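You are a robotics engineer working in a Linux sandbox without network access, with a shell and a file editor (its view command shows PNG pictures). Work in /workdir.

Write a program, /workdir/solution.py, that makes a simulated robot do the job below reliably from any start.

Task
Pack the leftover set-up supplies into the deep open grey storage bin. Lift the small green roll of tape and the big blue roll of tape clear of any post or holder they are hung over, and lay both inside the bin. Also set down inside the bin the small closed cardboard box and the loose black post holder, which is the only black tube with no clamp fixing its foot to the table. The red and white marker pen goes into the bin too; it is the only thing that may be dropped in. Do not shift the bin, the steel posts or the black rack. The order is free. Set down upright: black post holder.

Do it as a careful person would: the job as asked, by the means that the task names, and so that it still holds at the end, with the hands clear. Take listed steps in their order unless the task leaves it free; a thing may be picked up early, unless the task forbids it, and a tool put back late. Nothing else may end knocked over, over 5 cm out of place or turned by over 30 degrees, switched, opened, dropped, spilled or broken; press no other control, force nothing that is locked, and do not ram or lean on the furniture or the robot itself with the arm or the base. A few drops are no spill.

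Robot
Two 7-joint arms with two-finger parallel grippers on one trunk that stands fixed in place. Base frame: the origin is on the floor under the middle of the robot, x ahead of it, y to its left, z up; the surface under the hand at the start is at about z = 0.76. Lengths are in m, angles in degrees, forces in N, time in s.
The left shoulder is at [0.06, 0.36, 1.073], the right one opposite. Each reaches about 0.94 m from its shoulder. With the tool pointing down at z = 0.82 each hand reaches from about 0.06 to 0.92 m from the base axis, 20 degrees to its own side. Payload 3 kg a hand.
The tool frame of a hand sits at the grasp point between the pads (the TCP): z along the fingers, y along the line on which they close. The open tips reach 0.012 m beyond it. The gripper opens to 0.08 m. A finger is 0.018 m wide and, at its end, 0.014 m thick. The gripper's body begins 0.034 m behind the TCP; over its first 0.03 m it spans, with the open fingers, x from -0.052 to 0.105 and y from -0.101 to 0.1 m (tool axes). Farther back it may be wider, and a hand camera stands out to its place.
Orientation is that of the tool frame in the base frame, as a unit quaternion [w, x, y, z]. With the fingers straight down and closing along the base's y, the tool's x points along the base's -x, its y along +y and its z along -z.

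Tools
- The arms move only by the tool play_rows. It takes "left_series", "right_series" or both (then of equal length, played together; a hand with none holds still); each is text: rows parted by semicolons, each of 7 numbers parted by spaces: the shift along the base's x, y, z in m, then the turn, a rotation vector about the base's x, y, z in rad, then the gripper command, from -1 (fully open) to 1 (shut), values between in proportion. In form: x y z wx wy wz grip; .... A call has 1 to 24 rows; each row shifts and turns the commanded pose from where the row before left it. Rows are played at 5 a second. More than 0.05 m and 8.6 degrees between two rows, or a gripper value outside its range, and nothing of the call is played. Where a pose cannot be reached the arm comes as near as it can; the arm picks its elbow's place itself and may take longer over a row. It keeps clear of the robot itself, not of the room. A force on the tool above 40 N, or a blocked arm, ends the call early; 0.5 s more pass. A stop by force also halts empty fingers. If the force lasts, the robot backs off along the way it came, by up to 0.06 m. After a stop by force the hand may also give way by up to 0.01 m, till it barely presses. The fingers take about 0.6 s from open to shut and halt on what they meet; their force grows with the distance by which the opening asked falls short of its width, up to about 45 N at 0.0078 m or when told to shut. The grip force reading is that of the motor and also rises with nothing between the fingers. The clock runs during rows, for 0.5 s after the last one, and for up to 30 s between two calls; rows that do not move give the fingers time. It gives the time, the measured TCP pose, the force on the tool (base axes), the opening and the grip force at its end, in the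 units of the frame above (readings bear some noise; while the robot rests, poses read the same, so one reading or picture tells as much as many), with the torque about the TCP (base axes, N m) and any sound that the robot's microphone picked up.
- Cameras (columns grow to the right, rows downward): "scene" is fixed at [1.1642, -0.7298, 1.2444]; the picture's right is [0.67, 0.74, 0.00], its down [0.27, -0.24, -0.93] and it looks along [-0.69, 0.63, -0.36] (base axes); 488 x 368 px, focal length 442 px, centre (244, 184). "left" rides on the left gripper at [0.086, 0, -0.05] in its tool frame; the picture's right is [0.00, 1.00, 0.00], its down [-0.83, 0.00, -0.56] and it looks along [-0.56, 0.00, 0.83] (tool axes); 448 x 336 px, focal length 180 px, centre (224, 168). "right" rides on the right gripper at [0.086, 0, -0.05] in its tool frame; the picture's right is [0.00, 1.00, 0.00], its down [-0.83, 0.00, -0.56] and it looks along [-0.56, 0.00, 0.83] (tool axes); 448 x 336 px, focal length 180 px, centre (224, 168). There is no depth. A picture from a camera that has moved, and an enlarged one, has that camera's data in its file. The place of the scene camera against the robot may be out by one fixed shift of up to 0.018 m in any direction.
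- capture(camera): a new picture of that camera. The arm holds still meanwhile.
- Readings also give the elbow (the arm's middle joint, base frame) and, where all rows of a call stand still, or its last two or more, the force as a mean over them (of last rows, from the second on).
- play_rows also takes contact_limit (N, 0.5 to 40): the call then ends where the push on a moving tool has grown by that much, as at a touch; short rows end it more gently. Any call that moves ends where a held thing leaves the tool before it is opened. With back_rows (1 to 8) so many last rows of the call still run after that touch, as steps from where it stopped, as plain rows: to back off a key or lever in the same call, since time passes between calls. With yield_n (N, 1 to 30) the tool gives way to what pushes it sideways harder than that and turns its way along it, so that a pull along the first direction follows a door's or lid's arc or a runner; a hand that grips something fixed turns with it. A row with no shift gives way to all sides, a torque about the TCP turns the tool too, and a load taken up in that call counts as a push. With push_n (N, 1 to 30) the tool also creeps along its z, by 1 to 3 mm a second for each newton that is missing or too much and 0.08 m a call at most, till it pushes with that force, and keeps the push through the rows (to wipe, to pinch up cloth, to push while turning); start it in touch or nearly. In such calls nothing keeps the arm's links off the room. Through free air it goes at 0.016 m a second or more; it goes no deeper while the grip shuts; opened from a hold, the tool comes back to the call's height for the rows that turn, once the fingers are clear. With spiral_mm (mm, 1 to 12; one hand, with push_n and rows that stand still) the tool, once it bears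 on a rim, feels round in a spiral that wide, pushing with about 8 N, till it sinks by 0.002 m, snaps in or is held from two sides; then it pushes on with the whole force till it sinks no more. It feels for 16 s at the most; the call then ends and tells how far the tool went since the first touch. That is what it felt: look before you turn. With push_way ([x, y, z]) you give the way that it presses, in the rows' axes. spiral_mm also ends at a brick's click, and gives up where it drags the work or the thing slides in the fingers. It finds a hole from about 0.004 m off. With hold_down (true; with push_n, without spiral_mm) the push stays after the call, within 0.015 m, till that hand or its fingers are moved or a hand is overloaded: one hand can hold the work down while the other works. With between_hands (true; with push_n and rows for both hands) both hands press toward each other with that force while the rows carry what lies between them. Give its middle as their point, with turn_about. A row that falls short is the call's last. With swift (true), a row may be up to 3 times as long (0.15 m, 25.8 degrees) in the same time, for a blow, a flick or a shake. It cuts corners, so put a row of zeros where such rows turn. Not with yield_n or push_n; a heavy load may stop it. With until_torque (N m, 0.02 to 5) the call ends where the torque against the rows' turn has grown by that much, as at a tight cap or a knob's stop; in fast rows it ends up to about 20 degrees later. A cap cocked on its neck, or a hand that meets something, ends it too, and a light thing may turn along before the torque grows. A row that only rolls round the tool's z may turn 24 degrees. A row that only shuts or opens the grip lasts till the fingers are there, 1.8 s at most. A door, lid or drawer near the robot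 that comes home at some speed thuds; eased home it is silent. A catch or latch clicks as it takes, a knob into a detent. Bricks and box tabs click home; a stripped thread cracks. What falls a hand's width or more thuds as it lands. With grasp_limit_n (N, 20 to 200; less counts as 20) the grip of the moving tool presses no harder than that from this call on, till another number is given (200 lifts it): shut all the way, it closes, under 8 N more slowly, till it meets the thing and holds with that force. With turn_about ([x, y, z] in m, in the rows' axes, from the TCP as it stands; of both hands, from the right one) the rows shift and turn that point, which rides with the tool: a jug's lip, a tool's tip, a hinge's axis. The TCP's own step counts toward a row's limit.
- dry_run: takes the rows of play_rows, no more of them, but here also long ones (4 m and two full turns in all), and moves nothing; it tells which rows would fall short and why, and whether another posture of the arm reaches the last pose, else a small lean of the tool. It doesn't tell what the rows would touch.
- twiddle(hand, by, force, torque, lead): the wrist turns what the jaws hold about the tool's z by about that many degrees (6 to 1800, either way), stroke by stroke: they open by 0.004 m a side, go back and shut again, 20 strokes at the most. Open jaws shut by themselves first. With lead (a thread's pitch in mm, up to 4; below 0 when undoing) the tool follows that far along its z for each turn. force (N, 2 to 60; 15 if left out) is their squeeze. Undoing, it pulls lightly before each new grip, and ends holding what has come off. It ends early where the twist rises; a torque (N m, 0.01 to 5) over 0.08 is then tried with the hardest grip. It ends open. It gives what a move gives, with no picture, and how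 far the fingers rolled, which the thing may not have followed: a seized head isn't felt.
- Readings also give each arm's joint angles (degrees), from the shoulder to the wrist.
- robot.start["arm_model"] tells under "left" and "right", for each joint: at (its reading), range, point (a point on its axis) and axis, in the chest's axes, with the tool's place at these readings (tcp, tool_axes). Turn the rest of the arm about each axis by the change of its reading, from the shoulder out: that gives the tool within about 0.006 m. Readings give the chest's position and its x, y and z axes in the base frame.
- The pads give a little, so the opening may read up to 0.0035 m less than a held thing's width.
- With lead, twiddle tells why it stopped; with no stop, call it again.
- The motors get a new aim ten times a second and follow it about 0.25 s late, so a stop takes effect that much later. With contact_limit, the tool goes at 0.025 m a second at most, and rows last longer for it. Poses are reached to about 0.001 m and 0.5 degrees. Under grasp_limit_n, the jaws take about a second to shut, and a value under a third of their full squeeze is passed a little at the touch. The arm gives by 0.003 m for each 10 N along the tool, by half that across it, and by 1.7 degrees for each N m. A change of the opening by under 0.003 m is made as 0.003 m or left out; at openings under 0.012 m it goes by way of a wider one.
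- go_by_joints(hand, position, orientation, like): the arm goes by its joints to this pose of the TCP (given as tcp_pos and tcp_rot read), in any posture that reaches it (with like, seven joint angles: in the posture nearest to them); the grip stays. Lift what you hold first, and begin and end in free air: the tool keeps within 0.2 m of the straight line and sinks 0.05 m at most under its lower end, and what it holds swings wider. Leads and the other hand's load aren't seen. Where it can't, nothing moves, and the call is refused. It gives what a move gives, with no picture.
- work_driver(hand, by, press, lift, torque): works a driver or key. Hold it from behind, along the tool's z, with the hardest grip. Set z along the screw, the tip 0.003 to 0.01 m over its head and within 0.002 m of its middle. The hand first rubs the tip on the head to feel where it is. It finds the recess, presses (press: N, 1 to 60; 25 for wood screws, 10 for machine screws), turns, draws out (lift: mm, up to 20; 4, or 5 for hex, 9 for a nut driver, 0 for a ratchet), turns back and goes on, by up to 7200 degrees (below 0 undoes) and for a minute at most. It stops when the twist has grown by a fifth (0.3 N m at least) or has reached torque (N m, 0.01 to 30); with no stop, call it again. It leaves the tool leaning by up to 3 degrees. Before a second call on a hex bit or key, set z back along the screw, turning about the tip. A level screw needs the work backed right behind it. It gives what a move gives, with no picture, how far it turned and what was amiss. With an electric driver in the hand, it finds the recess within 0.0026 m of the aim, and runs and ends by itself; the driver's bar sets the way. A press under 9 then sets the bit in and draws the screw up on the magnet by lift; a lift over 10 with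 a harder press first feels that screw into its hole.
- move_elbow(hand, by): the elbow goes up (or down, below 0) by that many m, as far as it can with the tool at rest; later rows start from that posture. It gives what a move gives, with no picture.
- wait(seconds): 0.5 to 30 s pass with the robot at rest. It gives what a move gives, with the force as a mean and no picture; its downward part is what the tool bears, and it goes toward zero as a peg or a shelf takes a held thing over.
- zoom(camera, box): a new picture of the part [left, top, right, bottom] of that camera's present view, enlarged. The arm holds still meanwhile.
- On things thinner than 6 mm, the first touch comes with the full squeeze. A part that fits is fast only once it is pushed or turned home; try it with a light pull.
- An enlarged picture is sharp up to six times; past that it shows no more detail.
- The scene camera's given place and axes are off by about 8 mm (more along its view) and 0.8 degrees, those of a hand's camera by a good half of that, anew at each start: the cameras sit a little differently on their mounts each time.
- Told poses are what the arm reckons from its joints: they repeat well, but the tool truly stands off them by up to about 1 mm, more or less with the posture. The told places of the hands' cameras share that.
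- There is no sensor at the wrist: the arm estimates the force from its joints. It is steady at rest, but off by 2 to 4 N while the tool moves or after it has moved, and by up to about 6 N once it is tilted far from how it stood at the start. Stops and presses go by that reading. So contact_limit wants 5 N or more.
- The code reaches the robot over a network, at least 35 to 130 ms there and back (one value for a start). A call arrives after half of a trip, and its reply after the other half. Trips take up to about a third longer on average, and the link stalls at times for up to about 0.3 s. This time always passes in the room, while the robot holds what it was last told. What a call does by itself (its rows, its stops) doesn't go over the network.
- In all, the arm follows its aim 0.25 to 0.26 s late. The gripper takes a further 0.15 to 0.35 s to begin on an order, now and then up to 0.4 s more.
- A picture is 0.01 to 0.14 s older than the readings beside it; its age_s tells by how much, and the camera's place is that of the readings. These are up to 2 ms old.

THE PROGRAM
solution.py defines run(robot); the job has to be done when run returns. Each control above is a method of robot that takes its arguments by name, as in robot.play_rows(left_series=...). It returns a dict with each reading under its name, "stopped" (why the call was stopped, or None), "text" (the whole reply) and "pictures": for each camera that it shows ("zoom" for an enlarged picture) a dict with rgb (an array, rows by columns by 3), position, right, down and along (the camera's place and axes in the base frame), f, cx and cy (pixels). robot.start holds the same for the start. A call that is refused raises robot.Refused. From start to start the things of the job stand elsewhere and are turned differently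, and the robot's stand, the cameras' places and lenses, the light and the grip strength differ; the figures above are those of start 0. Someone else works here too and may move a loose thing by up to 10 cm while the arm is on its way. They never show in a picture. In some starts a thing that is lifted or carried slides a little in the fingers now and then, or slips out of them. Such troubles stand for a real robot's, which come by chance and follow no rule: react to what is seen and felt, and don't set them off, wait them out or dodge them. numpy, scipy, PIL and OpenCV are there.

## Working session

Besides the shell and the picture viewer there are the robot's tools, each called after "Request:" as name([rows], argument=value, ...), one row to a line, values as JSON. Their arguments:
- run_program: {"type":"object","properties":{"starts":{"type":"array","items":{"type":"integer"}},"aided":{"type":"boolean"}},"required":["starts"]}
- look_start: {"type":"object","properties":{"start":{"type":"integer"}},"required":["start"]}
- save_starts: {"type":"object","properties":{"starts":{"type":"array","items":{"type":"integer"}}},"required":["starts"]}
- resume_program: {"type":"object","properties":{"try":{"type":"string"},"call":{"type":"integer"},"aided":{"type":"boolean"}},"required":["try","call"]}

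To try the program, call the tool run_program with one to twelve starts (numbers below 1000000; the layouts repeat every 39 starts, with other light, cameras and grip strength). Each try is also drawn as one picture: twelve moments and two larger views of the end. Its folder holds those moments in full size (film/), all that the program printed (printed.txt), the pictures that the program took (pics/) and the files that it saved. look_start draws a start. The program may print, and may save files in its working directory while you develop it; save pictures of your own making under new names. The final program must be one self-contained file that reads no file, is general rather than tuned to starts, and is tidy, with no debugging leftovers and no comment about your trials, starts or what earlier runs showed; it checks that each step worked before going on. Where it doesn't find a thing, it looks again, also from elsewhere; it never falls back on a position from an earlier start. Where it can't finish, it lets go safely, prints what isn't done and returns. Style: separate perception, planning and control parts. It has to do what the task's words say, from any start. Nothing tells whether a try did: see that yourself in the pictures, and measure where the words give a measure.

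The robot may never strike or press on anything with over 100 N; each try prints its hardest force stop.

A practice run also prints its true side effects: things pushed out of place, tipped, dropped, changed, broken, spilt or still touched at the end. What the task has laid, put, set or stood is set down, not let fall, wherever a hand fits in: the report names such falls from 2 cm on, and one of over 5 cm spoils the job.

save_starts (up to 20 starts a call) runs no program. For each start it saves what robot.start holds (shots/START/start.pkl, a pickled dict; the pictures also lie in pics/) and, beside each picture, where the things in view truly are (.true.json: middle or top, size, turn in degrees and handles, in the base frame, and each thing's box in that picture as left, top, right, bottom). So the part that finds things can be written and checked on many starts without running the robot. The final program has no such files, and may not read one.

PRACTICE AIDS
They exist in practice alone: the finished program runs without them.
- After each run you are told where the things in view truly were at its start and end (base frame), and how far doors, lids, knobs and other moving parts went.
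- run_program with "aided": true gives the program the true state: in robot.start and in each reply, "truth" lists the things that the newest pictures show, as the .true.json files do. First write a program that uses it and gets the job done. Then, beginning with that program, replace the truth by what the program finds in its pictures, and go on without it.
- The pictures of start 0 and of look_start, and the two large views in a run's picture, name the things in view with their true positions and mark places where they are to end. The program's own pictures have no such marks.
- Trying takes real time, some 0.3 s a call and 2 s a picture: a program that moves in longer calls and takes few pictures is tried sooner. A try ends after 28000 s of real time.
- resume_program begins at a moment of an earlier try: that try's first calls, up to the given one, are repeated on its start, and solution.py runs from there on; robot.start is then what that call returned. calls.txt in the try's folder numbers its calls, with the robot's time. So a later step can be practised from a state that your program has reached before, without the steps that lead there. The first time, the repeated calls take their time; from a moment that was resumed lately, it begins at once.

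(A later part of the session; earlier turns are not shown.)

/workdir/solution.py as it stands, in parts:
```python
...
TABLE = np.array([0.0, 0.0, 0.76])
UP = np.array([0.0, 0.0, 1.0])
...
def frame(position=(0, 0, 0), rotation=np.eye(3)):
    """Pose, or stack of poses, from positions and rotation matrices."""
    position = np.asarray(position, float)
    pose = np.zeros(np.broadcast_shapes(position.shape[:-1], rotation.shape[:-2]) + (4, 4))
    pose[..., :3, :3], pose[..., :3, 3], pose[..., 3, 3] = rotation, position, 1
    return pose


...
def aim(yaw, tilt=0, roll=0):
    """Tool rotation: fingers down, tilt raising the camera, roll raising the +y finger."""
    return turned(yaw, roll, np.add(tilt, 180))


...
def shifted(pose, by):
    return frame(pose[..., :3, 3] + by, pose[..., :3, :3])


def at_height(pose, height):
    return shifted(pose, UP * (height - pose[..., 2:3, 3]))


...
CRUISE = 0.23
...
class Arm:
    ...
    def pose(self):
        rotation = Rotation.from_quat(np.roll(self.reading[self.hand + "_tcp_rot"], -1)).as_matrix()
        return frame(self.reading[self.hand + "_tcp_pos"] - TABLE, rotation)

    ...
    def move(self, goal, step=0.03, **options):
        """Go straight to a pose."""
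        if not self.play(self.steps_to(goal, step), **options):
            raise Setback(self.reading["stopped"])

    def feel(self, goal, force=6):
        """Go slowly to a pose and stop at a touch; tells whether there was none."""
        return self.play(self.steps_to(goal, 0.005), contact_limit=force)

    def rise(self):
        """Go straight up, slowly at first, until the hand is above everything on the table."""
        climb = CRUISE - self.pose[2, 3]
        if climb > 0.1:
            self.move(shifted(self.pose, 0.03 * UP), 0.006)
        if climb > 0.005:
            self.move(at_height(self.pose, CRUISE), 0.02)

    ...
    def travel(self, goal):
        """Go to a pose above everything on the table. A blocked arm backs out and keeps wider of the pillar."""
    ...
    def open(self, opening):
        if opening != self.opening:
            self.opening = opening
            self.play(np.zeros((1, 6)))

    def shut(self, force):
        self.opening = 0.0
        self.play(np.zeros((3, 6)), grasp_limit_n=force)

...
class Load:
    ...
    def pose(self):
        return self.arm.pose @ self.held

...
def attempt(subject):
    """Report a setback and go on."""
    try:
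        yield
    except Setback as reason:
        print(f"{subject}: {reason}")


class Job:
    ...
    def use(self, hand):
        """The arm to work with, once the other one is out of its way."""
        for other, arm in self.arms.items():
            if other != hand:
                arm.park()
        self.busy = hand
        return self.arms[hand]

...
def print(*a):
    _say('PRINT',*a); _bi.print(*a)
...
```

```bash
cd /workdir; grep -v "   search" runs/017_start93/log.txt | cut -c1-165 | sed -n '12,100p'; grep -v "   search" runs/017_start109/log.txt | cut -c1-165 | grep -A8 -m1 "confirm marker"
```

```text
[107 191s  48c]    confirm post holder [26, 27, 28] 1.13 err [0.1, -1.5, 0.0] yaw -7.9 tilt 0/0
[107 191s  49c] PICK post holder right 1.0  [0.567, 0.048, 0.061] [82.0, 12.0, -0.0]
[117 209s  50c]    confirm post holder [29] 1.12 err [0.0, -0.4, 0.0] yaw -9.0 tilt 0/0
[119 212s  51c]    confirm post holder [30] 1.16 err [0.1, 0.2, 0.0] yaw -7.9 tilt 0/0
[121 217s  51c]    shut 0.0389 34.1
[123 220s  51c] STOP play_rows stopped in row 12 (right hand): the held thing left the tool; the commanded pose is now the measured one [0.1, 1.5, -0.2]
[123 220s  51c]    TOUCH off [-0.6, -0.5, -22.1] F [0.1, 1.5, -0.2] gap 0.0
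[123 220s  51c] PRINT post holder: stopped in row 12 (right hand): the held thing left the tool; the commanded pose is now the measured one
[135 239s  69c]    SEEK post holder [31, 32, 33] 0.94 [0.54, 0.155, 0.013] err [-0.5, 0.7, 0.9] yaw 178.0 tilt 86/93
[143 268s  70c]    confirm post holder [34, 35, 36] 1.02 err [-0.1, 1.2, 0.9] yaw 178.7 tilt 86/93
[143 268s  70c] PICK post holder None inf cramped
[151 281s  71c]    confirm blue tape [37, 38, 39] 1.48 err [-0.3, 0.0, 0.5]  tilt 0/0
[151 281s  81c] PICK blue tape left 2.2  [0.536, 0.066, 0.024] [45.0, 14.0, 0.0]
[161 312s  82c]    confirm blue tape [40] 1.41 err [-0.4, -1.1, 0.5]  tilt 0/0
[163 314s  82c]    confirm blue tape [41] 1.40 err [-0.9, -1.1, 0.5]  tilt 0/0
[165 317s  82c]    shut 0.016 33.5
[167 322s  82c] STOP play_rows stopped in row 16 (left hand): the held thing left the tool; the commanded pose is now the measured one [-0.5, -0.7, 0.2]
[167 322s  82c]    TOUCH off [0.3, -0.3, 1.1] F [-0.5, -0.7, 0.2] gap 0.0
[167 322s  82c] PRINT blue tape: stopped in row 16 (left hand): the held thing left the tool; the commanded pose is now the measured one
[179 340s  84c]    SEEK blue tape [42, 43, 44] 1.25 [0.535, 0.067, 0.012] err [-0.4, -1.1, -11.5]  tilt 0/13
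[179 340s  95c] PICK blue tape left 2.1  [0.58, 0.055, 0.024] [-105.0, 14.0, 0.0]
[185 365s  95c]    confirm blue tape [45] 0.75 err [0.5, 0.5, -11.5]  tilt 0/13
[185 365s  95c] PRINT blue tape: it is no longer where it was
[197 383s  96c]    confirm blue tape [46, 47, 48] 1.25 err [1.3, -2.6, -11.5]  tilt 0/13
[197 383s 106c] PICK blue tape right 2.2  [0.503, 0.099, 0.024] [45.0, 14.0, 0.0]
[207 411s 107c]    confirm blue tape [49] 1.02 err [1.1, -1.7, -11.5]  tilt 0/13
[209 413s 107c]    confirm blue tape [50] 0.93 err [2.9, -2.6, -11.5]  tilt 0/13
[211 416s 107c]    shut 0.0164 33.7
[217 425s 108c]    in_hand blue tape 51 1.20/1.33 moved [5.2, 0.3, -14.2] [0.0, -8.0, -1.0] gap 0.0164 err [-0.3, 0.1, -0.3]  tilt 8/7
[217 425s 108c] PLACE blue tape 6.9 tool [0.009, -0.012, 0.055] [-175.0, 15.0, 13.0] rest [0.006, 0.033, 0.016] fall 32
[222 432s 109c]    in_hand blue tape 52 1.37/1.36 moved [0.0, -0.3, 0.2] [-0.0, 1.0, 1.0] gap 0.0164 err [-0.3, -0.0, -0.0]  tilt 14/14
[237 458s 113c]    confirm bin [53, 54, 55] 1.36 err [0.2, 2.4, 0.5] yaw -0.6 tilt 0/0
[237 458s 113c]    confirm green tape [53, 54, 55] 1.22 err [0.3, 0.3, 3.1]  tilt 1/0
[237 458s 113c] SETTLED blue tape [53, 54, 55] 1.45 [0.0, 0.028, 0.017] err [-0.2, 0.6, 0.9]  tilt 0/0 doubts []
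[246 474s 114c]    confirm box [56, 57, 58] 1.32 err [-0.1, 0.5, 0.0] yaw -0.4 tilt 0/0
[246 474s 119c] PICK box right 2.3  [0.476, -0.534, 0.044] [-79.0, 14.0, 0.0]
[251 488s 119c]    confirm box [59] 1.15 err [0.6, 0.6, 0.0] yaw 0.2 tilt 0/0
[253 490s 119c]    confirm box [60] 0.87 err [-0.0, 0.4, 0.0] yaw -0.4 tilt 0/0
[255 493s 119c]    shut 0.059 20.7
[261 503s 119c]    in_hand box 61 0.76/0.78 moved [-0.9, -0.6, 0.2] [0.0, 1.0, -0.0] gap 0.059 err [-0.5, -0.3, -0.7] yaw -0.2 tilt 1/0
[261 503s 120c] PLACE box 1.7 tool [0.026, -0.056, 0.058] [-167.0, 17.0, 14.0] rest [0.016, -0.063, 0.029] fall 9
[266 510s 120c]    in_hand box 62 0.87/0.87 moved [-1.6, -0.1, 2.2] [-0.0, -2.0, -0.0] gap 0.059 err [0.9, 0.9, -2.7] yaw -0.1 tilt 15/15
[282 537s 122c]    confirm bin [63, 64, 65] 1.29 err [0.3, 2.6, 0.5] yaw -0.6 tilt 0/0
[282 537s 123c]    confirm green tape [63, 64, 65] 1.31 err [0.3, 0.6, 2.4]  tilt 2/0
[282 537s 123c]    confirm blue tape [63, 64, 65] 1.44 err [-0.0, 0.9, 0.9]  tilt 1/0
[282 537s 123c] SETTLED box [63, 64, 65] 1.25 [0.017, -0.066, 0.03] err [1.1, 1.2, 0.6] yaw -0.2 tilt 2/0 doubts []
[293 556s 124c]    confirm marker pen [66, 67, 68] 1.13 err [-1.8, -0.6, -0.2] yaw -0.8 tilt 0/0
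[293 556s 126c] PICK marker pen left 4.1  [0.475, 0.383, 0.015] [70.0, 12.0, 0.0]
[300 574s 127c]    confirm marker pen [69] 1.12 err [-2.2, -0.0, -0.2] yaw -0.4 tilt 0/0
[302 577s 127c]    confirm marker pen [70] 1.18 err [-2.1, -0.3, -0.2] yaw -0.4 tilt 0/0
[304 580s 127c]    shut 0.0158 34.5
[310 589s 128c]    in_hand marker pen 71 1.08/1.06 moved [-0.3, 0.6, 0.9] [1.0, 1.0, -0.0] gap 0.0158 err [-2.5, -0.6, -0.8] yaw 0.5 tilt 1/0
[310 589s 128c] PLACE marker pen 3.0 tool [0.0, 0.038, 0.098] [77.0, 11.0, 0.0] rest [0.0, 0.038, 0.04] fall 52
[316 599s 128c]    in_hand marker pen 72 0.95/0.96 moved [-2.8, -0.1, 3.0] [-0.0, 2.0, -0.0] gap 0.0158 err [1.5, -1.0, -1.6] yaw 0.6 tilt 1/0
[331 624s 131c]    confirm bin [73, 74, 75] 1.35 err [0.2, 2.0, 0.5] yaw -0.5 tilt 0/0
[331 624s 131c]    confirm green tape [73, 74, 75] 0.59 err [0.2, 0.0, 3.4]  tilt 3/0
[331 624s 131c]    confirm blue tape [73, 74, 75] 1.09 err [-0.2, 0.1, 1.2]  tilt 1/0
[331 624s 132c]    confirm box [73, 74, 75] 1.29 err [0.9, -0.2, 0.6] yaw 0.0 tilt 1/0
[331 624s 132c] SETTLED marker pen [73, 74, 75] 1.19 [0.003, 0.031, 0.038] err [1.1, 0.2, 0.3] yaw -0.3 tilt 0/0 doubts []
[344 647s 132c]    confirm post holder [76, 77, 78] 0.99 err [-0.9, 0.9, 0.9] yaw 178.3 tilt 86/93
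[344 647s 150c]    SEEK post holder [76, 77, 78] 0.99 [0.538, 0.159, 0.014] err [-1.0, 1.3, 1.4] yaw 177.9 tilt 85/93
[344 647s 150c] PICK post holder left 25.3  [0.536, 0.164, 0.02] [-69.0, 42.0, 0.0]
[354 686s 150c]    confirm post holder [79] 1.01 err [-0.8, -0.2, 1.4] yaw 178.3 tilt 85/93
[356 688s 151c]    confirm post holder [80] 0.88 err [-0.6, -0.9, 1.4] yaw 177.4 tilt 85/93
[358 691s 151c]    shut 0.0246 34.3
[360 694s 151c] STOP play_rows stopped in row 8 (left hand): the held thing left the tool; the commanded pose is now the measured one [-1.4, -1.0, 0.5]
[360 694s 151c]    TOUCH off [0.7, -0.2, -41.1] F [-1.4, -1.0, 0.5] gap 0.0
[360 694s 151c] PRINT post holder: stopped in row 8 (left hand): the held thing left the tool; the commanded pose is now the measured one
[376 719s 169c]    SEEK post holder [81, 82, 83] 1.01 [0.539, 0.165, 0.015] err [-0.7, 1.4, 2.5] yaw 178.1 tilt 83/93
[376 719s 169c] PICK post holder left 25.3  [0.538, 0.171, 0.021] [-74.0, 42.0, 0.0]
[386 758s 170c]    confirm post holder [84] 0.87 err [-0.5, -1.3, 2.5] yaw 178.0 tilt 83/93
[388 760s 170c]    confirm post holder [85] 0.93 err [-1.0, 0.9, 2.5] yaw 177.8 tilt 83/93
[390 764s 170c]    shut 0.0246 33.5
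[392 767s 170c] STOP play_rows stopped in row 8 (left hand): the held thing left the tool; the commanded pose is now the measured one [-1.3, -1.4, -1.0]
[392 767s 170c]    TOUCH off [0.3, -0.1, -40.5] F [-1.3, -1.4, -1.0] gap 0.0
[392 767s 170c] PRINT post holder: stopped in row 8 (left hand): the held thing left the tool; the commanded pose is now the measured one
[408 793s 175c]    SEEK post holder [86, 87, 88] 1.00 [0.532, 0.156, 0.014] err [1.3, 1.8, -2.8] yaw -94.4 tilt 87/93
[408 793s 176c] PICK post holder left 25.3  [0.53, 0.161, 0.02] [-66.0, 42.0, 0.0]
[418 820s 176c]    confirm post holder [89] 1.01 err [1.1, 0.7, -2.8] yaw -93.9 tilt 87/93
[420 823s 177c]    confirm post holder [90] 0.95 err [1.3, 0.7, -2.8] yaw -92.9 tilt 87/93
[422 826s 177c]    shut 0.0246 34.3
[428 835s 177c]    in_hand post holder 91 0.99/0.95 moved [-4.0, -0.4, 0.5] [-1.0, -7.0, -0.0] gap 0.0246 err [1.8, -1.5, -5.6] yaw -92.8 tilt 86/93
[428 835s 177c] PLACE post holder inf
[428 835s 177c] PRINT post holder: it cannot be set down there as it is held
[429 837s 177c] PLACE post holder inf
[429 837s 177c] PRINT post holder: it cannot be set down there as it is held
[448 874s 193c]    SEEK post holder [92, 93, 94] 0.98 [0.533, 0.155, 0.014] err [1.7, 1.4, -2.8] yaw -93.9 tilt 87/93
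[448 874s 193c] PICK post holder left 25.3  [0.53, 0.161, 0.02] [-66.0, 42.0, 0.0]
[458 909s 194c]    confirm post holder [95] 1.03 err [1.2, 0.1, -2.8] yaw -93.6 tilt 87/93
[251 453s  79c]    confirm marker pen [56, 57, 58] 1.13 err [0.3, 0.4, -0.2] yaw -0.4 tilt 0/0
[251 453s  81c] PICK marker pen left 4.4  [0.729, 0.398, 0.014] [-13.0, -0.0, 0.0]
[257 469s  81c]    confirm marker pen [59] 1.20 err [0.9, 0.6, -0.2] yaw -0.3 tilt 0/0
[259 471s  81c]    confirm marker pen [60] 0.00 err [0.3, 0.4, -0.2] yaw -0.4 tilt 0/0
[259 471s  81c] PRINT marker pen: it is no longer where it was
[271 491s  82c]    confirm marker pen [61, 62, 63] 1.13 err [0.0, 0.6, -0.2] yaw -0.5 tilt 0/0
[271 491s  83c] PICK marker pen left 4.4  [0.728, 0.398, 0.014] [-13.0, -0.0, 0.0]
[277 507s  84c]    confirm marker pen [64] 1.21 err [1.0, 0.6, -0.2] yaw -0.3 tilt 0/0
[279 509s  84c]    confirm marker pen [65] 0.00 err [0.0, 0.6, -0.2] yaw -0.5 tilt 0/0
```

```bash
cd /workdir; for s in 86 102 79 82; do echo == $s; grep -E "shut|in_hand|STOP|PICK" runs/017_start$s/log.txt | cut -c1-135; done
```

```text
== 86
[ 62 107s  40c] PICK green tape left 18.1 cramped [0.71, 0.34, 0.032] [89.0, 37.0, 0.0]
[ 72 127s  41c]    shut 0.0614 26.9
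[ 78 136s  42c]    in_hand green tape 21 1.22/1.22 moved [0.3, 0.2, 0.5] [-1.0, -1.0, -1.0] gap 0.0614 err [0.1, 1.7, -0.7]  tilt 20/21
[ 84 144s  43c]    in_hand green tape 22 1.29/1.28 moved [2.5, 0.7, -0.1] [2.0, 1.0, -2.0] gap 0.0614 err [0.6, 0.8, 1.1]  tilt 20/21
[113 192s  49c] PICK post holder left 1.0  [0.567, 0.15, 0.061] [-105.0, 12.0, 0.0]
[127 219s  51c]    shut 0.0394 26.6
[132 226s  52c]    in_hand post holder 31 1.19/1.18 moved [-1.5, 0.2, -0.2] [-1.0, -1.0, 1.0] gap 0.0396 err [0.1, -0.7, -0.6] yaw -16.
[137 234s  53c]    in_hand post holder 32 1.22/1.22 moved [-2.6, 0.4, 1.4] [-0.0, 1.0, -0.0] gap 0.0396 err [1.1, -2.8, -1.9] yaw -14.8
[139 242s  53c] STOP play_rows stopped in row 14 (left hand): the force on the tool changed by as much as was asked; the commanded pose
[166 284s  66c] PICK blue tape left 3.4  [0.525, 0.146, 0.024] [-105.0, 14.0, 0.0]
[180 320s  67c]    shut 0.0161 27.2
[182 324s  67c] STOP play_rows stopped in row 14 (left hand): the held thing left the tool; the commanded pose is now the measured one 
[198 347s  80c] PICK blue tape left 3.4  [0.577, 0.115, 0.024] [45.0, 22.0, 0.0]
[212 384s  80c]    shut 0.0189 26.7
[214 386s  80c] STOP play_rows stopped in row 7 (left hand): the held thing left the tool; the commanded pose is now the measured one [
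[230 410s  93c] PICK blue tape left 3.4  [0.56, 0.105, 0.024] [15.0, 14.0, 0.0]
[244 448s  93c]    shut 0.0189 27.2
[248 456s  93c] STOP play_rows stopped in row 5 (left hand): the held thing left the tool; the commanded pose is now the measured one [
[262 475s 105c] PICK blue tape left 3.4  [0.557, 0.105, 0.024] [15.0, 14.0, 0.0]
[276 512s 106c]    shut 0.0187 26.9
[282 521s 107c]    in_hand blue tape 56 1.42/1.41 moved [0.0, 1.4, -0.1] [0.0, -0.0, -2.0] gap 0.0187 err [0.9, 1.5, 0.6]  tilt 1/0
[287 528s 108c]    in_hand blue tape 57 1.38/1.38 moved [1.4, -0.3, 0.4] [-0.0, 0.0, 0.0] gap 0.0187 err [0.5, 1.2, 0.1]  tilt 7/7
[317 578s 113c] PICK box right 1.4  [0.606, -0.459, 0.044] [6.0, 14.0, 0.0]
[326 594s 114c]    shut 0.0589 27.1
[332 603s 114c]    in_hand box 66 1.10/1.10 moved [-2.4, 0.2, 10.0] [-1.0, -3.0, -1.0] gap 0.0588 err [1.6, -0.3, -1.2] yaw 1.5 tilt 3/
[337 609s 115c]    in_hand box 67 1.09/1.09 moved [0.1, -0.2, 2.5] [1.0, 1.0, 2.0] gap 0.0588 err [0.4, -0.4, -0.1] yaw -0.2 tilt 8/9
[339 616s 115c] STOP play_rows stopped in row 14 (right hand): the force on the tool changed by as much as was asked; the commanded pos
[363 652s 121c] PICK marker pen left 4.3  [0.434, 0.415, 0.015] [73.0, 12.0, 0.0]
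[374 674s 121c]    shut 0.016 26.9
[380 683s 122c]    in_hand marker pen 76 1.00/1.00 moved [1.3, 0.8, 0.3] [0.0, -4.0, 0.0] gap 0.0157 err [0.9, 0.6, 3.4] yaw -0.1 tilt 
[386 693s 123c]    in_hand marker pen 77 1.07/1.02 moved [0.4, 0.6, 4.0] [-1.0, -2.0, -0.0] gap 0.0156 err [0.9, -0.6, 1.3] yaw 0.2 til
[390 697s 124c]    in_hand marker pen 78 1.06/1.06 moved [-0.3, -0.0, 0.3] [-0.0, 0.0, -0.0] gap 0.0156 err [1.3, 0.1, 1.4] yaw 0.2 til
== 102
[ 54 104s  40c] PICK green tape left 20.5 cramped [0.86, 0.287, 0.032] [117.0, 41.0, 10.0]
[ 65 126s  41c]    shut 0.0612 42.1
[ 71 135s  41c]    in_hand green tape 21 1.21/1.21 moved [-0.7, 0.8, -0.1] [-0.0, -1.0, -0.0] gap 0.0612 err [-0.1, -1.0, -1.8]  tilt 1
[ 77 146s  43c]    in_hand green tape 22 1.30/1.29 moved [-0.7, 1.1, -1.5] [-3.0, 2.0, 3.0] gap 0.0608 err [0.5, -1.0, 0.2]  tilt 22/20
[105 192s  48c] PICK post holder left 1.0  [0.717, 0.098, 0.061] [-101.0, 12.0, 0.0]
[119 218s  50c]    shut 0.0389 42.1
[124 225s  51c]    in_hand post holder 31 1.13/1.13 moved [-1.6, 0.8, 1.3] [1.0, 1.0, -0.0] gap 0.0389 err [-0.2, -3.7, -1.8] yaw -9.3 
[128 231s  52c]    in_hand post holder 32 1.08/1.08 moved [-0.9, 0.3, 0.6] [0.0, 0.0, 0.0] gap 0.0389 err [-1.9, -2.5, -1.9] yaw -10.0 
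[130 238s  52c] STOP play_rows stopped in row 8 (left hand): the held thing left the tool; the commanded pose is now the measured one [
[150 283s  84c] PICK blue tape left 3.3  [0.687, 0.115, 0.024] [-135.0, 14.0, 0.0]
[159 311s  84c]    shut 0.0155 42.1
[163 319s  84c] STOP play_rows stopped in row 5 (left hand): the held thing left the tool; the commanded pose is now the measured one [
[186 354s  99c] PICK blue tape left 3.3  [0.592, 0.115, 0.024] [-0.0, 14.0, 0.0]
[200 393s 100c]    shut 0.0184 42.3
[206 402s 100c]    in_hand blue tape 49 1.41/1.40 moved [0.3, -0.9, 0.3] [-1.0, -0.0, 1.0] gap 0.0184 err [0.5, -0.2, -0.8]  tilt 0/0
[211 410s 102c]    in_hand blue tape 50 1.35/1.35 moved [0.9, 0.8, -0.3] [0.0, 0.0, -0.0] gap 0.0184 err [0.0, -0.7, 0.3]  tilt 6/6
[240 460s 113c] PICK box right 17.3  [0.793, -0.417, 0.044] [-43.0, 4.0, 0.0]
[248 481s 114c]    shut 0.059 23.3
[254 490s 114c]    in_hand box 59 1.13/1.12 moved [-2.0, -0.7, 2.2] [-1.0, -2.0, -1.0] gap 0.059 err [-0.1, -2.9, -2.3] yaw 0.7 tilt 2/
[259 496s 115c]    in_hand box 60 1.15/1.14 moved [-1.7, -0.1, 1.5] [1.0, -1.0, 1.0] gap 0.059 err [1.8, 0.0, -2.6] yaw -0.4 tilt 5/5
[288 546s 121c] PICK marker pen left 5.5  [0.719, 0.387, 0.014] [-162.0, -0.0, 0.0]
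[297 564s 122c]    shut 0.0158 42.0
[303 573s 123c]    in_hand marker pen 69 1.11/1.11 moved [-1.1, 1.4, -0.6] [1.0, 0.0, -0.0] gap 0.0158 err [1.2, -1.7, 0.5] yaw 0.3 til
[309 582s 124c]    in_hand marker pen 70 0.96/0.95 moved [-1.0, 0.0, -0.4] [3.0, 0.0, -0.0] gap 0.0158 err [1.2, 0.6, 0.7] yaw 0.4 tilt
== 79
[ 66 108s  41c] PICK green tape left 9.4  [0.66, 0.288, 0.033] [75.0, 44.0, -5.0]
[ 76 128s  41c]    shut 0.0597 22.0
[ 82 137s  42c]    in_hand green tape 21 1.22/1.21 moved [-4.9, -0.0, 6.1] [0.0, -4.0, 0.0] gap 0.0593 err [0.7, -1.0, -0.9]  tilt 17/2
[ 88 145s  43c]    in_hand green tape 22 1.27/1.27 moved [0.6, -0.5, -1.6] [-2.0, 2.0, -1.0] gap 0.0593 err [0.8, -0.4, 0.3]  tilt 18/2
[117 193s  49c] PICK post holder right 1.0  [0.517, 0.099, 0.061] [76.0, 12.0, 0.0]
[127 214s  51c]    shut 0.0391 22.1
[132 222s  52c]    in_hand post holder 31 1.16/1.15 moved [-2.0, 0.2, 0.9] [0.0, 1.0, -1.0] gap 0.0391 err [-0.1, 0.8, -1.2] yaw -12.6 
[137 228s  53c]    in_hand post holder 32 1.07/1.08 moved [-1.2, 0.0, 1.2] [-0.0, 1.0, 1.0] gap 0.0388 err [1.6, 0.7, -2.0] yaw -9.5 ti
[138 231s  53c] STOP play_rows stopped in row 9 (right hand): the held thing left the tool; the commanded pose is now the measured one 
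[159 276s  84c] PICK blue tape left 2.1  [0.52, 0.13, 0.024] [-0.0, 14.0, 0.0]
[192 337s  99c] PICK blue tape left 2.1  [0.466, 0.156, 0.024] [-0.0, 14.0, 0.0]
[204 368s 100c]    shut 0.019 22.6
[210 377s 100c]    in_hand blue tape 48 1.36/1.36 moved [0.5, -0.6, 0.3] [0.0, -0.0, 0.0] gap 0.0186 err [0.1, -0.9, -0.3]  tilt 0/0
[215 385s 102c]    in_hand blue tape 49 1.39/1.39 moved [0.3, -0.2, -0.2] [0.0, 0.0, -0.0] gap 0.0186 err [0.2, -0.8, -0.1]  tilt 12/12
[246 434s 110c] PICK box right 2.1  [0.409, -0.448, 0.044] [-43.0, 14.0, 0.0]
[257 457s 111c]    shut 0.0593 22.2
[263 466s 111c]    in_hand box 58 0.78/0.78 moved [-1.9, 0.5, 0.8] [-0.0, 1.0, 0.0] gap 0.0593 err [0.6, -1.3, -1.2] yaw -0.7 tilt 1/0
[268 472s 112c]    in_hand box 59 0.85/0.86 moved [-0.7, 1.1, 0.7] [-0.0, -3.0, -1.0] gap 0.0593 err [0.2, 0.8, -0.4] yaw 0.3 tilt 13/1
[295 516s 118c] PICK marker pen left 3.7  [0.542, 0.356, 0.014] [84.0, 0.0, 0.0]
[315 551s 122c] PICK marker pen left 3.7  [0.542, 0.356, 0.014] [-96.0, -0.0, 0.0]
[324 569s 122c]    shut 0.016 21.7
[330 578s 123c]    in_hand marker pen 73 1.04/1.05 moved [-0.9, 0.9, 0.3] [-0.0, 1.0, -0.0] gap 0.016 err [1.6, -0.5, -0.7] yaw -0.4 ti
[336 587s 123c]    in_hand marker pen 74 0.97/0.96 moved [-0.4, 0.1, -0.5] [4.0, 0.0, -0.0] gap 0.016 err [1.5, -0.4, 0.1] yaw -0.1 til
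== 82
[ 51  98s  40c] PICK green tape left 24.5 cramped [0.86, 0.287, 0.031] [121.0, 37.0, 13.0]
[ 62 121s  41c]    shut 0.0609 40.9
[ 68 131s  41c]    in_hand green tape 21 1.20/1.19 moved [0.7, -1.5, -1.8] [1.0, 4.0, 0.0] gap 0.0609 err [-0.6, 1.8, -0.9]  tilt 21/21
[ 70 136s  42c] STOP go_by_joints stopped (left hand): the held thing left the tool; the commanded pose is now the measured one [0.1, -
[ 79 149s  49c] PICK green tape left 8.7  [0.669, 0.162, 0.02] [105.0, 24.0, 0.0]
[ 90 177s  49c]    shut 0.0595 40.5
[ 96 186s  50c]    in_hand green tape 27 1.26/1.26 moved [-2.4, -0.3, 0.4] [1.0, -2.0, 2.0] gap 0.0595 err [-0.8, 2.7, -1.5]  tilt 2/0
[103 198s  51c]    in_hand green tape 28 1.28/1.27 moved [-1.7, -2.2, 2.4] [-1.0, -0.0, 1.0] gap 0.0591 err [-1.1, 0.5, 0.8]  tilt 20/2
[131 246s  58c] PICK post holder right 2.8  [0.71, 0.101, 0.061] [-178.0, 12.0, 0.0]
[142 271s  60c]    shut 0.0249 40.8
[147 278s  61c]    in_hand post holder 37 1.05/1.02 moved [-2.0, 0.9, 1.7] [-1.0, 1.0, 4.0] gap 0.0252 err [-1.4, 0.1, -1.6] yaw -3.1 t
[153 287s  62c]    in_hand post holder 38 1.04/0.99 moved [-3.3, 0.7, 1.4] [-1.0, -0.0, 3.0] gap 0.025 err [3.5, 0.2, -3.4] yaw -4.4 ti
[155 295s  62c] STOP play_rows stopped in row 14 (right hand): the force on the tool changed by as much as was asked; the commanded pos
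[182 337s  77c] PICK blue tape left 4.7  [0.696, 0.124, 0.024] [30.0, 22.0, 0.0]
[193 369s  78c]    shut 0.0187 41.7
[199 378s  79c]    in_hand blue tape 47 1.36/1.35 moved [-0.5, 1.3, -0.0] [0.0, -0.0, 1.0] gap 0.0187 err [1.0, 1.0, -0.4]  tilt 1/0
[205 388s  80c]    in_hand blue tape 48 1.37/1.37 moved [0.8, -1.5, 0.2] [-1.0, 2.0, -0.0] gap 0.0187 err [-1.6, 1.1, 0.6]  tilt 1/1
[233 434s  93c] PICK box right 3.1  [0.703, -0.376, 0.044] [70.0, 4.0, 0.0]
[243 460s  93c]    shut 0.0589 22.9
[249 469s  94c]    in_hand box 57 1.13/1.13 moved [-2.0, -0.0, 1.9] [-0.0, -2.0, -1.0] gap 0.0589 err [0.6, 1.2, -2.4] yaw 0.1 tilt 2/0
[254 476s  95c]    in_hand box 58 0.97/0.96 moved [0.1, 0.4, 0.3] [0.0, -1.0, 0.0] gap 0.0589 err [-0.6, -0.1, -0.8] yaw -0.1 tilt 4/4
[283 524s  99c] PICK marker pen left 16.7 cramped [0.815, 0.438, 0.014] [-31.0, 0.0, 0.0]
[309 571s 103c] PICK marker pen left 4.8  [0.774, 0.488, 0.015] [-34.0, 12.0, 0.0]
[319 590s 104c]    shut 0.0158 40.8
[325 600s 104c]    in_hand marker pen 74 0.95/0.93 moved [-0.3, 0.9, -0.5] [0.0, -1.0, -0.0] gap 0.0158 err [0.2, -0.9, 0.5] yaw -0.4 t
[331 609s 105c]    in_hand marker pen 75 1.09/1.10 moved [-0.5, 1.4, 1.3] [-0.0, 1.0, 1.0] gap 0.0158 err [-0.5, -0.6, 1.1] yaw -1.4 ti
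```

```bash
cd /workdir/dev; cat > z_slip.py <<'E'


def run(robot):
    job=Job(robot); arm=job.use('left'); out=[]
    def true(name):
        r=robot.capture(camera='left')
        for t in r['truth']:
            if t['name']==name and 'centre' in t: return np.array(t['centre'])-TABLE,t['tilt']
        r=robot.capture(camera='scene')
        for t in r['truth']:
            if t['name']==name and 'centre' in t: return np.array(t['centre'])-TABLE,t['tilt']
    for k in range(12):
        depth=[0.012,0.003][k%2]
        c,tl=true('masking tape')
        tool=frame(c*(1,1,0)+(0,0.047,0.0125+depth),aim(0,14))
        with attempt('x'):
            arm.open(0.036); arm.travel(at_height(tool,CRUISE)); arm.move(at_height(tool,0.1)); arm.move(tool,0.01); arm.shut(200)
            t0=arm.reading['time_s']; o='%d depth %.3f gap %.4f F %.0f:'%(k,depth,arm.gap,arm.reading['left_gripper_force']); rel0=c-arm.pose[:3,3]
            ok=arm.feel(shifted(tool,0.045*UP),10)
            for j in range(5):
                if not ok: break
                c2,tl=true('masking tape'); o+=' [%.0fs dz %.1f tilt %s]'%(arm.reading['time_s']-t0,1000*(c2-arm.pose[:3,3]-rel0)[2],tl)
                ok=arm.move(shifted(tool,(0.045+0.03*(j%2==0))*UP),0.002) is None
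            o+=' ok' if ok else ' LOST at %.1fs'%(arm.reading['time_s']-t0)
            if ok: arm.feel(tool)
        if arm.reading['stopped'] and 'left the' in arm.reading['stopped'] and 'LOST' not in o: o+=' LOST at %.1fs'%(arm.reading['time_s']-t0)
        print(o)
        arm.open(0.03); arm.rise()
E
cat src/[a-i]_*.py z_slip.py > ../solution.py
```

```text
(no output)
```

Request:
run_program(starts=[86,102], aided=true)

```text
start 86: the program crashed; ended at 17 s after 13 calls; force stops 1, the hardest at 52 N; side effects: none; picture: runs/018_start86/film.png
truly, at the start (base frame, m): masking tape middle [0.57, 0.133, 0.772], turned -90.0 degrees; parts bin top [0.503, -0.152, 0.764], turned -77.0 degrees; short screw box middle [0.605, -0.459, 0.785], turned 6.0 degrees; insulating tape middle [0.71, 0.335, 0.784], turned -90.0 degrees; tall post holder middle [0.565, 0.15, 0.795], turned -90.0 degrees; marker pen middle [0.432, 0.413, 0.769], turned -107.0 degrees; parts bin middle [0.503, -0.152, 0.822], turned -77.0 degrees; beam shutter middle [0.76, -0.342, 0.865], slid to 0.0 (shut 0.0, open 0.025); filter wheel middle [0.784, -0.268, 0.845], turned to 0.0 degrees (shut 0.0, open 270.0); upper mirror knob middle [0.717, 0.118, 0.862], turned to 0.0 degrees (shut 0.0, open 120.0); waveplate lever middle [0.764, -0.079, 0.854], turned to -0.0 degrees (shut 0.0, open 46.0); hex key middle [0.685, -0.19, 0.762], turned -90.0 degrees; lower mirror knob middle [0.741, 0.142, 0.828], turned to 0.0 degrees (shut 0.0, open 120.0); long optical post middle [0.71, 0.329, 0.803], turned -90.0 degrees; short optical post middle [0.71, 0.29, 0.791], turned -90.0 degrees; post rack middle [0.71, 0.27, 0.773], turned -90.0 degrees
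truly, at the end (base frame, m): masking tape middle [0.57, 0.133, 0.772], turned -90.0 degrees; parts bin top [0.503, -0.152, 0.764], turned -77.0 degrees; short screw box middle [0.605, -0.459, 0.785], turned 6.0 degrees; insulating tape middle [0.71, 0.335, 0.784], turned -90.0 degrees; tall post holder middle [0.566, 0.15, 0.795], turned -92.0 degrees; marker pen middle [0.432, 0.413, 0.769], turned -107.0 degrees; parts bin middle [0.503, -0.152, 0.822], turned -77.0 degrees; upper mirror knob middle [0.717, 0.118, 0.862], turned to 0.0 degrees (shut 0.0, open 120.0); lower mirror knob middle [0.741, 0.142, 0.828], turned to 0.0 degrees (shut 0.0, open 120.0); post rack middle [0.71, 0.27, 0.773], turned -90.0 degrees; short optical post middle [0.71, 0.29, 0.791], turned -90.0 degrees; long optical post middle [0.71, 0.329, 0.803], turned -90.0 degrees; medium optical post middle [0.8, 0.22, 0.79], turned -90.0 degrees; cured mirror middle [0.683, -0.05, 0.768], turned -98.0 degrees; freshly glued mirror middle [0.8, 0.3, 0.768], turned -80.0 degrees; freshly glued glass cube middle [0.79, 0.37, 0.775], turned -105.0 degrees
truly, parts that move: beam shutter slides from 0 (shut) to 25 (open) mm: 0 at the start, 0 to 0 on the way, 0 at the end; filter wheel turns from 0 (shut) to 270 (open) degrees: 0 at the start, 0 to 0 on the way, 0 at the end; upper mirror knob turns from 0 (shut) to 120 (open) degrees: 0 at the start, 0 to 0 on the way, 0 at the end; waveplate lever turns from 0 (shut) to 46 (open) degrees: -0 at the start, -0 to -0 on the way, -0 at the end; lower mirror knob turns from 0 (shut) to 120 (open) degrees: 0 at the start, 0 to 0 on the way, 0 at the end
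x: stopped in row 6 (left hand): the force on the tool passed its limit at 52 N (the readings are from after the stop); the commanded pose is now the measured one
Traceback (most recent call last):
  File "solution.py", line 1691, in run
    print(o)
          ^
UnboundLocalError: cannot access local variable 'o' where it is not associated with a value

start 102: the program crashed; ended at 19 s after 14 calls; force stops 1, the hardest at 51 N; side effects: none; picture: runs/018_start102/film.png
truly, at the start (base frame, m): masking tape middle [0.72, 0.083, 0.772], turned -90.0 degrees; parts bin top [0.656, -0.148, 0.764], turned -137.0 degrees; short screw box middle [0.811, -0.432, 0.785], turned -43.0 degrees; insulating tape middle [0.86, 0.285, 0.784], turned -90.0 degrees; tall post holder middle [0.715, 0.1, 0.795], turned -90.0 degrees; marker pen middle [0.717, 0.388, 0.769], turned -162.0 degrees; parts bin middle [0.656, -0.148, 0.822], turned -137.0 degrees; beam shutter middle [0.91, -0.392, 0.865], slid to 0.0 (shut 0.0, open 0.025); hex key middle [0.835, -0.24, 0.762], turned -90.0 degrees; upper mirror knob middle [0.867, 0.068, 0.862], turned to 0.0 degrees (shut 0.0, open 120.0); filter wheel middle [0.934, -0.318, 0.845], turned to 0.0 degrees (shut 0.0, open 270.0)
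truly, at the end (base frame, m): masking tape middle [0.72, 0.083, 0.772], turned -90.0 degrees; parts bin top [0.656, -0.148, 0.764], turned -137.0 degrees; short screw box middle [0.811, -0.432, 0.785], turned -43.0 degrees; insulating tape middle [0.86, 0.285, 0.784], turned -90.0 degrees; tall post holder middle [0.713, 0.097, 0.795], turned -96.0 degrees; marker pen middle [0.717, 0.388, 0.769], turned -162.0 degrees; parts bin middle [0.656, -0.148, 0.822], turned -137.0 degrees; upper mirror knob middle [0.867, 0.068, 0.862], turned to 0.0 degrees (shut 0.0, open 120.0); lower mirror knob middle [0.891, 0.092, 0.828], turned to 0.0 degrees (shut 0.0, open 120.0); post rack middle [0.86, 0.22, 0.773], turned -90.0 degrees; short optical post middle [0.86, 0.24, 0.791], turned -90.0 degrees; long optical post middle [0.86, 0.279, 0.803], turned -90.0 degrees; medium optical post middle [0.95, 0.17, 0.79], turned -90.0 degrees; freshly glued mirror middle [0.95, 0.25, 0.768], turned -80.0 degrees; cured mirror middle [0.833, -0.1, 0.768], turned -98.0 degrees; freshly glued glass cube middle [0.94, 0.32, 0.775], turned -105.0 degrees
truly, parts that move: beam shutter slides from 0 (shut) to 25 (open) mm: 0 at the start, 0 to 0 on the way, 0 at the end; upper mirror knob turns from 0 (shut) to 120 (open) degrees: 0 at the start, 0 to 0 on the way, 0 at the end; filter wheel turns from 0 (shut) to 270 (open) degrees: 0 at the start, 0 to 0 on the way, 0 at the end; lower mirror knob turns from 0 (shut) to 120 (open) degrees: 0 at the start, 0 to 0 on the way, 0 at the end; waveplate lever turns from 0 (shut) to 46 (open) degrees: -0 at the start, -0 to -0 on the way, -0 at the end
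x: stopped in row 6 (left hand): the force on the tool passed its limit at 51 N (the readings are from after the stop); the commanded pose is now the measured one
Traceback (most recent call last):
  File "solution.py", line 1691, in run
    print(o)
          ^
UnboundLocalError: cannot access local variable 'o' where it is not associated with a value
```

```bash
cd /workdir/dev; python - <<'E'
s=open('z_slip.py').read()
s=s.replace("    for k in range(12):","""    h,_=true('tall post holder'); tool=frame(h*(1,1,0)+(-0.0055,0,0.05),aim(0,12))
    with attempt('h'):
        arm.open(0.045); arm.travel(at_height(tool,CRUISE)); arm.move(at_height(tool,0.1)); arm.feel(tool); arm.shut(200); arm.move(at_height(tool,0.09),0.01)
        arm.move(shifted(arm.pose,(-0.06,0.17,0)),0.02); arm.feel(at_height(arm.pose,0.05))
    arm.open(0.04); arm.rise()
    for k in range(12):
        o=''""").replace("arm.move(tool,0.01); arm.shut(200)\n            t0","arm.feel(tool); arm.shut(200)\n            t0").replace("(0,0.047,0.0125+depth)","(0,-0.047,0.0125+depth)")
open('z_slip.py','w').write(s)
E
cat src/[a-i]_*.py z_slip.py > ../solution.py
```

```text
(no output)
```

Request:
run_program(starts=[86,102], aided=true)

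```text
start 86: the program ran to its end; ended at 454 s after 255 calls; force stops 0; side effects: none; picture: runs/019_start86/film.png
truly, at the start (base frame, m): masking tape middle [0.57, 0.133, 0.772], turned -90.0 degrees; parts bin top [0.503, -0.152, 0.764], turned -77.0 degrees; short screw box middle [0.605, -0.459, 0.785], turned 6.0 degrees; insulating tape middle [0.71, 0.335, 0.784], turned -90.0 degrees; tall post holder middle [0.565, 0.15, 0.795], turned -90.0 degrees; marker pen middle [0.432, 0.413, 0.769], turned -107.0 degrees; parts bin middle [0.503, -0.152, 0.822], turned -77.0 degrees; beam shutter middle [0.76, -0.342, 0.865], slid to 0.0 (shut 0.0, open 0.025); filter wheel middle [0.784, -0.268, 0.845], turned to 0.0 degrees (shut 0.0, open 270.0); upper mirror knob middle [0.717, 0.118, 0.862], turned to 0.0 degrees (shut 0.0, open 120.0); waveplate lever middle [0.764, -0.079, 0.854], turned to -0.0 degrees (shut 0.0, open 46.0); hex key middle [0.685, -0.19, 0.762], turned -90.0 degrees; lower mirror knob middle [0.741, 0.142, 0.828], turned to 0.0 degrees (shut 0.0, open 120.0); long optical post middle [0.71, 0.329, 0.803], turned -90.0 degrees; short optical post middle [0.71, 0.29, 0.791], turned -90.0 degrees; post rack middle [0.71, 0.27, 0.773], turned -90.0 degrees
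truly, at the end (base frame, m): masking tape middle [0.5, 0.102, 0.772], turned -73.0 degrees; parts bin top [0.503, -0.152, 0.764], turned -77.0 degrees; short screw box middle [0.605, -0.459, 0.785], turned 6.0 degrees; insulating tape middle [0.71, 0.335, 0.784], turned -90.0 degrees; tall post holder middle [0.506, 0.32, 0.795], turned -90.0 degrees; marker pen middle [0.432, 0.413, 0.769], turned -107.0 degrees; parts bin middle [0.503, -0.152, 0.822], turned -77.0 degrees; upper mirror knob middle [0.717, 0.118, 0.862], turned to 0.0 degrees (shut 0.0, open 120.0); cured mirror middle [0.683, -0.05, 0.768], turned -98.0 degrees; waveplate lever middle [0.764, -0.079, 0.854], turned to -0.0 degrees (shut 0.0, open 46.0); short optical post middle [0.71, 0.29, 0.791], turned -90.0 degrees; post rack middle [0.71, 0.27, 0.773], turned -90.0 degrees; hex key middle [0.685, -0.19, 0.762], turned -90.0 degrees; long optical post middle [0.71, 0.329, 0.803], turned -90.0 degrees; medium optical post middle [0.8, 0.22, 0.79], turned -90.0 degrees; freshly glued mirror middle [0.8, 0.3, 0.768], turned -80.0 degrees
truly, parts that move: beam shutter slides from 0 (shut) to 25 (open) mm: 0 at the start, 0 to 0 on the way, 0 at the end; filter wheel turns from 0 (shut) to 270 (open) degrees: 0 at the start, 0 to 0 on the way, 0 at the end; upper mirror knob turns from 0 (shut) to 120 (open) degrees: 0 at the start, 0 to 0 on the way, 0 at the end; waveplate lever turns from 0 (shut) to 46 (open) degrees: -0 at the start, -0 to -0 on the way, -0 at the end; lower mirror knob turns from 0 (shut) to 120 (open) degrees: 0 at the start, 0 to 0 on the way, 0 at the end
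0 depth 0.012 gap 0.0189 F 27: [2s dz 0.6 tilt 0] [6s dz 0.7 tilt 0] [10s dz -0.1 tilt 1] [14s dz 0.5 tilt 0] [18s dz 0.1 tilt 0] ok
1 depth 0.003 gap 0.0000 F 22: [2s dz -24.5 tilt 0] [5s dz -54.1 tilt 0] [9s dz -24.5 tilt 0] [12s dz -54.7 tilt 0] [16s dz -23.3 tilt 0] ok
x: stopped in row 7 (left hand): the held thing left the tool; the commanded pose is now the measured one
2 depth 0.012 gap 0.0187 F 27: [2s dz 0.4 tilt 0] [6s dz 0.4 tilt 0] [10s dz 1.1 tilt 0] [14s dz -0.3 tilt 0] [17s dz 0.4 tilt 0] LOST at 19.1s
x: stopped in row 11 (left hand): the held thing left the tool; the commanded pose is now the measured one
3 depth 0.003 gap 0.0190 F 27: [3s dz 0.7 tilt 0] [6s dz 0.5 tilt 1] LOST at 8.9s
4 depth 0.012 gap 0.0182 F 27: [2s dz 0.9 tilt 0] [6s dz 0.1 tilt 0] [10s dz 0.2 tilt 1] [14s dz 0.4 tilt 0] [17s dz 0.6 tilt 0] ok
5 depth 0.003 gap 0.0182 F 27: [2s dz 0.4 tilt 0] [6s dz 0.8 tilt 0] [10s dz 0.9 tilt 0] [14s dz 0.5 tilt 0] [18s dz 0.6 tilt 0] ok
6 depth 0.012 gap 0.0166 F 27: LOST at 1.8s
7 depth 0.003 gap 0.0164 F 27: [2s dz 0.9 tilt 0] [6s dz 0.6 tilt 0] [10s dz 0.9 tilt 0] [13s dz 0.2 tilt 1] [17s dz 0.6 tilt 0] ok
8 depth 0.012 gap 0.0159 F 27: [3s dz 0.5 tilt 0] [6s dz 1.0 tilt 0] [10s dz 0.7 tilt 0] [14s dz 0.5 tilt 0] [18s dz -0.1 tilt 0] ok
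9 depth 0.003 gap 0.0163 F 27: [3s dz 1.3 tilt 0] [6s dz 0.1 tilt 1] [10s dz -0.3 tilt 1] [14s dz 0.6 tilt 1] [18s dz -0.4 tilt 1] ok
10 depth 0.012 gap 0.0163 F 27: [2s dz 0.2 tilt 0] [6s dz 1.1 tilt 1] [10s dz 0.7 tilt 0] [14s dz -0.0 tilt 1] [17s dz 0.3 tilt 0] ok
11 depth 0.003 gap 0.0163 F 27: [2s dz -0.1 tilt 1] [6s dz -0.2 tilt 0] [10s dz -0.0 tilt 0] [14s dz 0.5 tilt 1] [18s dz 0.5 tilt 0] ok

start 102: the program ran to its end; ended at 471 s after 254 calls; force stops 1, the hardest at 40 N; side effects: none; picture: runs/019_start102/film.png
truly, at the start (base frame, m): masking tape middle [0.72, 0.083, 0.772], turned -90.0 degrees; parts bin top [0.656, -0.148, 0.764], turned -137.0 degrees; short screw box middle [0.811, -0.432, 0.785], turned -43.0 degrees; insulating tape middle [0.86, 0.285, 0.784], turned -90.0 degrees; tall post holder middle [0.715, 0.1, 0.795], turned -90.0 degrees; marker pen middle [0.717, 0.388, 0.769], turned -162.0 degrees; parts bin middle [0.656, -0.148, 0.822], turned -137.0 degrees; beam shutter middle [0.91, -0.392, 0.865], slid to 0.0 (shut 0.0, open 0.025); hex key middle [0.835, -0.24, 0.762], turned -90.0 degrees; upper mirror knob middle [0.867, 0.068, 0.862], turned to 0.0 degrees (shut 0.0, open 120.0); filter wheel middle [0.934, -0.318, 0.845], turned to 0.0 degrees (shut 0.0, open 270.0)
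truly, at the end (base frame, m): masking tape middle [0.727, 0.077, 0.772], turned -76.0 degrees; parts bin top [0.656, -0.148, 0.764], turned -137.0 degrees; short screw box middle [0.811, -0.432, 0.785], turned -43.0 degrees; insulating tape middle [0.86, 0.285, 0.784], turned -90.0 degrees; tall post holder middle [0.68, 0.214, 0.795], turned -109.0 degrees; marker pen middle [0.717, 0.388, 0.769], turned -162.0 degrees; parts bin middle [0.656, -0.148, 0.822], turned -137.0 degrees; upper mirror knob middle [0.867, 0.068, 0.862], turned to 0.0 degrees (shut 0.0, open 120.0); cured mirror middle [0.833, -0.1, 0.768], turned -98.0 degrees; waveplate lever middle [0.914, -0.128, 0.854], turned to -0.0 degrees (shut 0.0, open 46.0); short optical post middle [0.86, 0.24, 0.791], turned -90.0 degrees; post rack middle [0.86, 0.22, 0.773], turned -90.0 degrees; medium optical post middle [0.95, 0.17, 0.79], turned -90.0 degrees; long optical post middle [0.86, 0.279, 0.803], turned -90.0 degrees; hex key middle [0.835, -0.24, 0.762], turned -90.0 degrees; freshly glued glass cube middle [0.94, 0.32, 0.775], turned -105.0 degrees
truly, parts that move: beam shutter slides from 0 (shut) to 25 (open) mm: 0 at the start, 0 to 0 on the way, 0 at the end; upper mirror knob turns from 0 (shut) to 120 (open) degrees: 0 at the start, 0 to 0 on the way, 0 at the end; filter wheel turns from 0 (shut) to 270 (open) degrees: 0 at the start, 0 to 0 on the way, 0 at the end; lower mirror knob turns from 0 (shut) to 120 (open) degrees: 0 at the start, 0 to 0 on the way, 0 at the end; waveplate lever turns from 0 (shut) to 46 (open) degrees: -0 at the start, -0 to -0 on the way, -0 at the end
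h: stopped in row 9 (left hand): the held thing left the tool; the commanded pose is now the measured one
0 depth 0.012 gap 0.0187 F 42: LOST at 1.3s
1 depth 0.003 gap 0.0191 F 42: [3s dz 0.5 tilt 0] [6s dz 0.5 tilt 0] [10s dz 1.2 tilt 0] [14s dz 0.9 tilt 0] [18s dz 0.9 tilt 0] ok
2 depth 0.012 gap 0.0187 F 42: [3s dz 0.3 tilt 0] [6s dz 1.1 tilt 0] [10s dz 0.3 tilt 0] [14s dz 0.2 tilt 0] [18s dz 0.7 tilt 0] ok
3 depth 0.003 gap 0.0191 F 41: [3s dz 1.0 tilt 0] [6s dz 0.9 tilt 0] [10s dz 0.8 tilt 0] [14s dz 0.1 tilt 1] [18s dz 0.2 tilt 0] ok
x: stopped in row 15 (left hand): the held thing left the tool; the commanded pose is now the measured one
4 depth 0.012 gap 0.0187 F 42: [3s dz 0.7 tilt 0] [6s dz 0.4 tilt 0] LOST at 10.1s
5 depth 0.003 gap 0.0187 F 42: [2s dz 0.4 tilt 1] [6s dz 0.0 tilt 1] [10s dz 1.1 tilt 0] [14s dz -0.1 tilt 1] [18s dz 0.1 tilt 1] ok
6 depth 0.012 gap 0.0180 F 42: [2s dz 1.0 tilt 0] [6s dz 0.8 tilt 0] [10s dz 0.9 tilt 0] [14s dz 0.7 tilt 0] [18s dz 0.8 tilt 0] ok
7 depth 0.003 gap 0.0187 F 42: [2s dz -0.0 tilt 0] [6s dz 0.7 tilt 0] [10s dz 0.4 tilt 0] [14s dz 0.8 tilt 0] [18s dz 1.1 tilt 0] ok
8 depth 0.012 gap 0.0180 F 42: [3s dz 0.8 tilt 0] [6s dz 0.4 tilt 0] [10s dz 0.8 tilt 0] [14s dz 0.3 tilt 0] [17s dz 1.1 tilt 0] ok
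9 depth 0.003 gap 0.0184 F 42: [3s dz 0.3 tilt 0] [6s dz -0.0 tilt 0] [10s dz 0.3 tilt 0] [14s dz 0.6 tilt 1] [18s dz 0.4 tilt 0] ok
10 depth 0.012 gap 0.0176 F 42: [3s dz 1.0 tilt 0] [6s dz 0.6 tilt 0] [10s dz 0.6 tilt 0] [14s dz 0.5 tilt 0] [18s dz 0.8 tilt 0] ok
x: stopped in row 12 (left hand): the held thing left the tool; the commanded pose is now the measured one
11 depth 0.003 gap 0.0180 F 42: [3s dz 0.7 tilt 0] [6s dz -2.7 tilt 2] [10s dz -3.1 tilt 2] [14s dz -2.6 tilt 2] [18s dz -3.4 tilt 2] LOST at 20.9s
```

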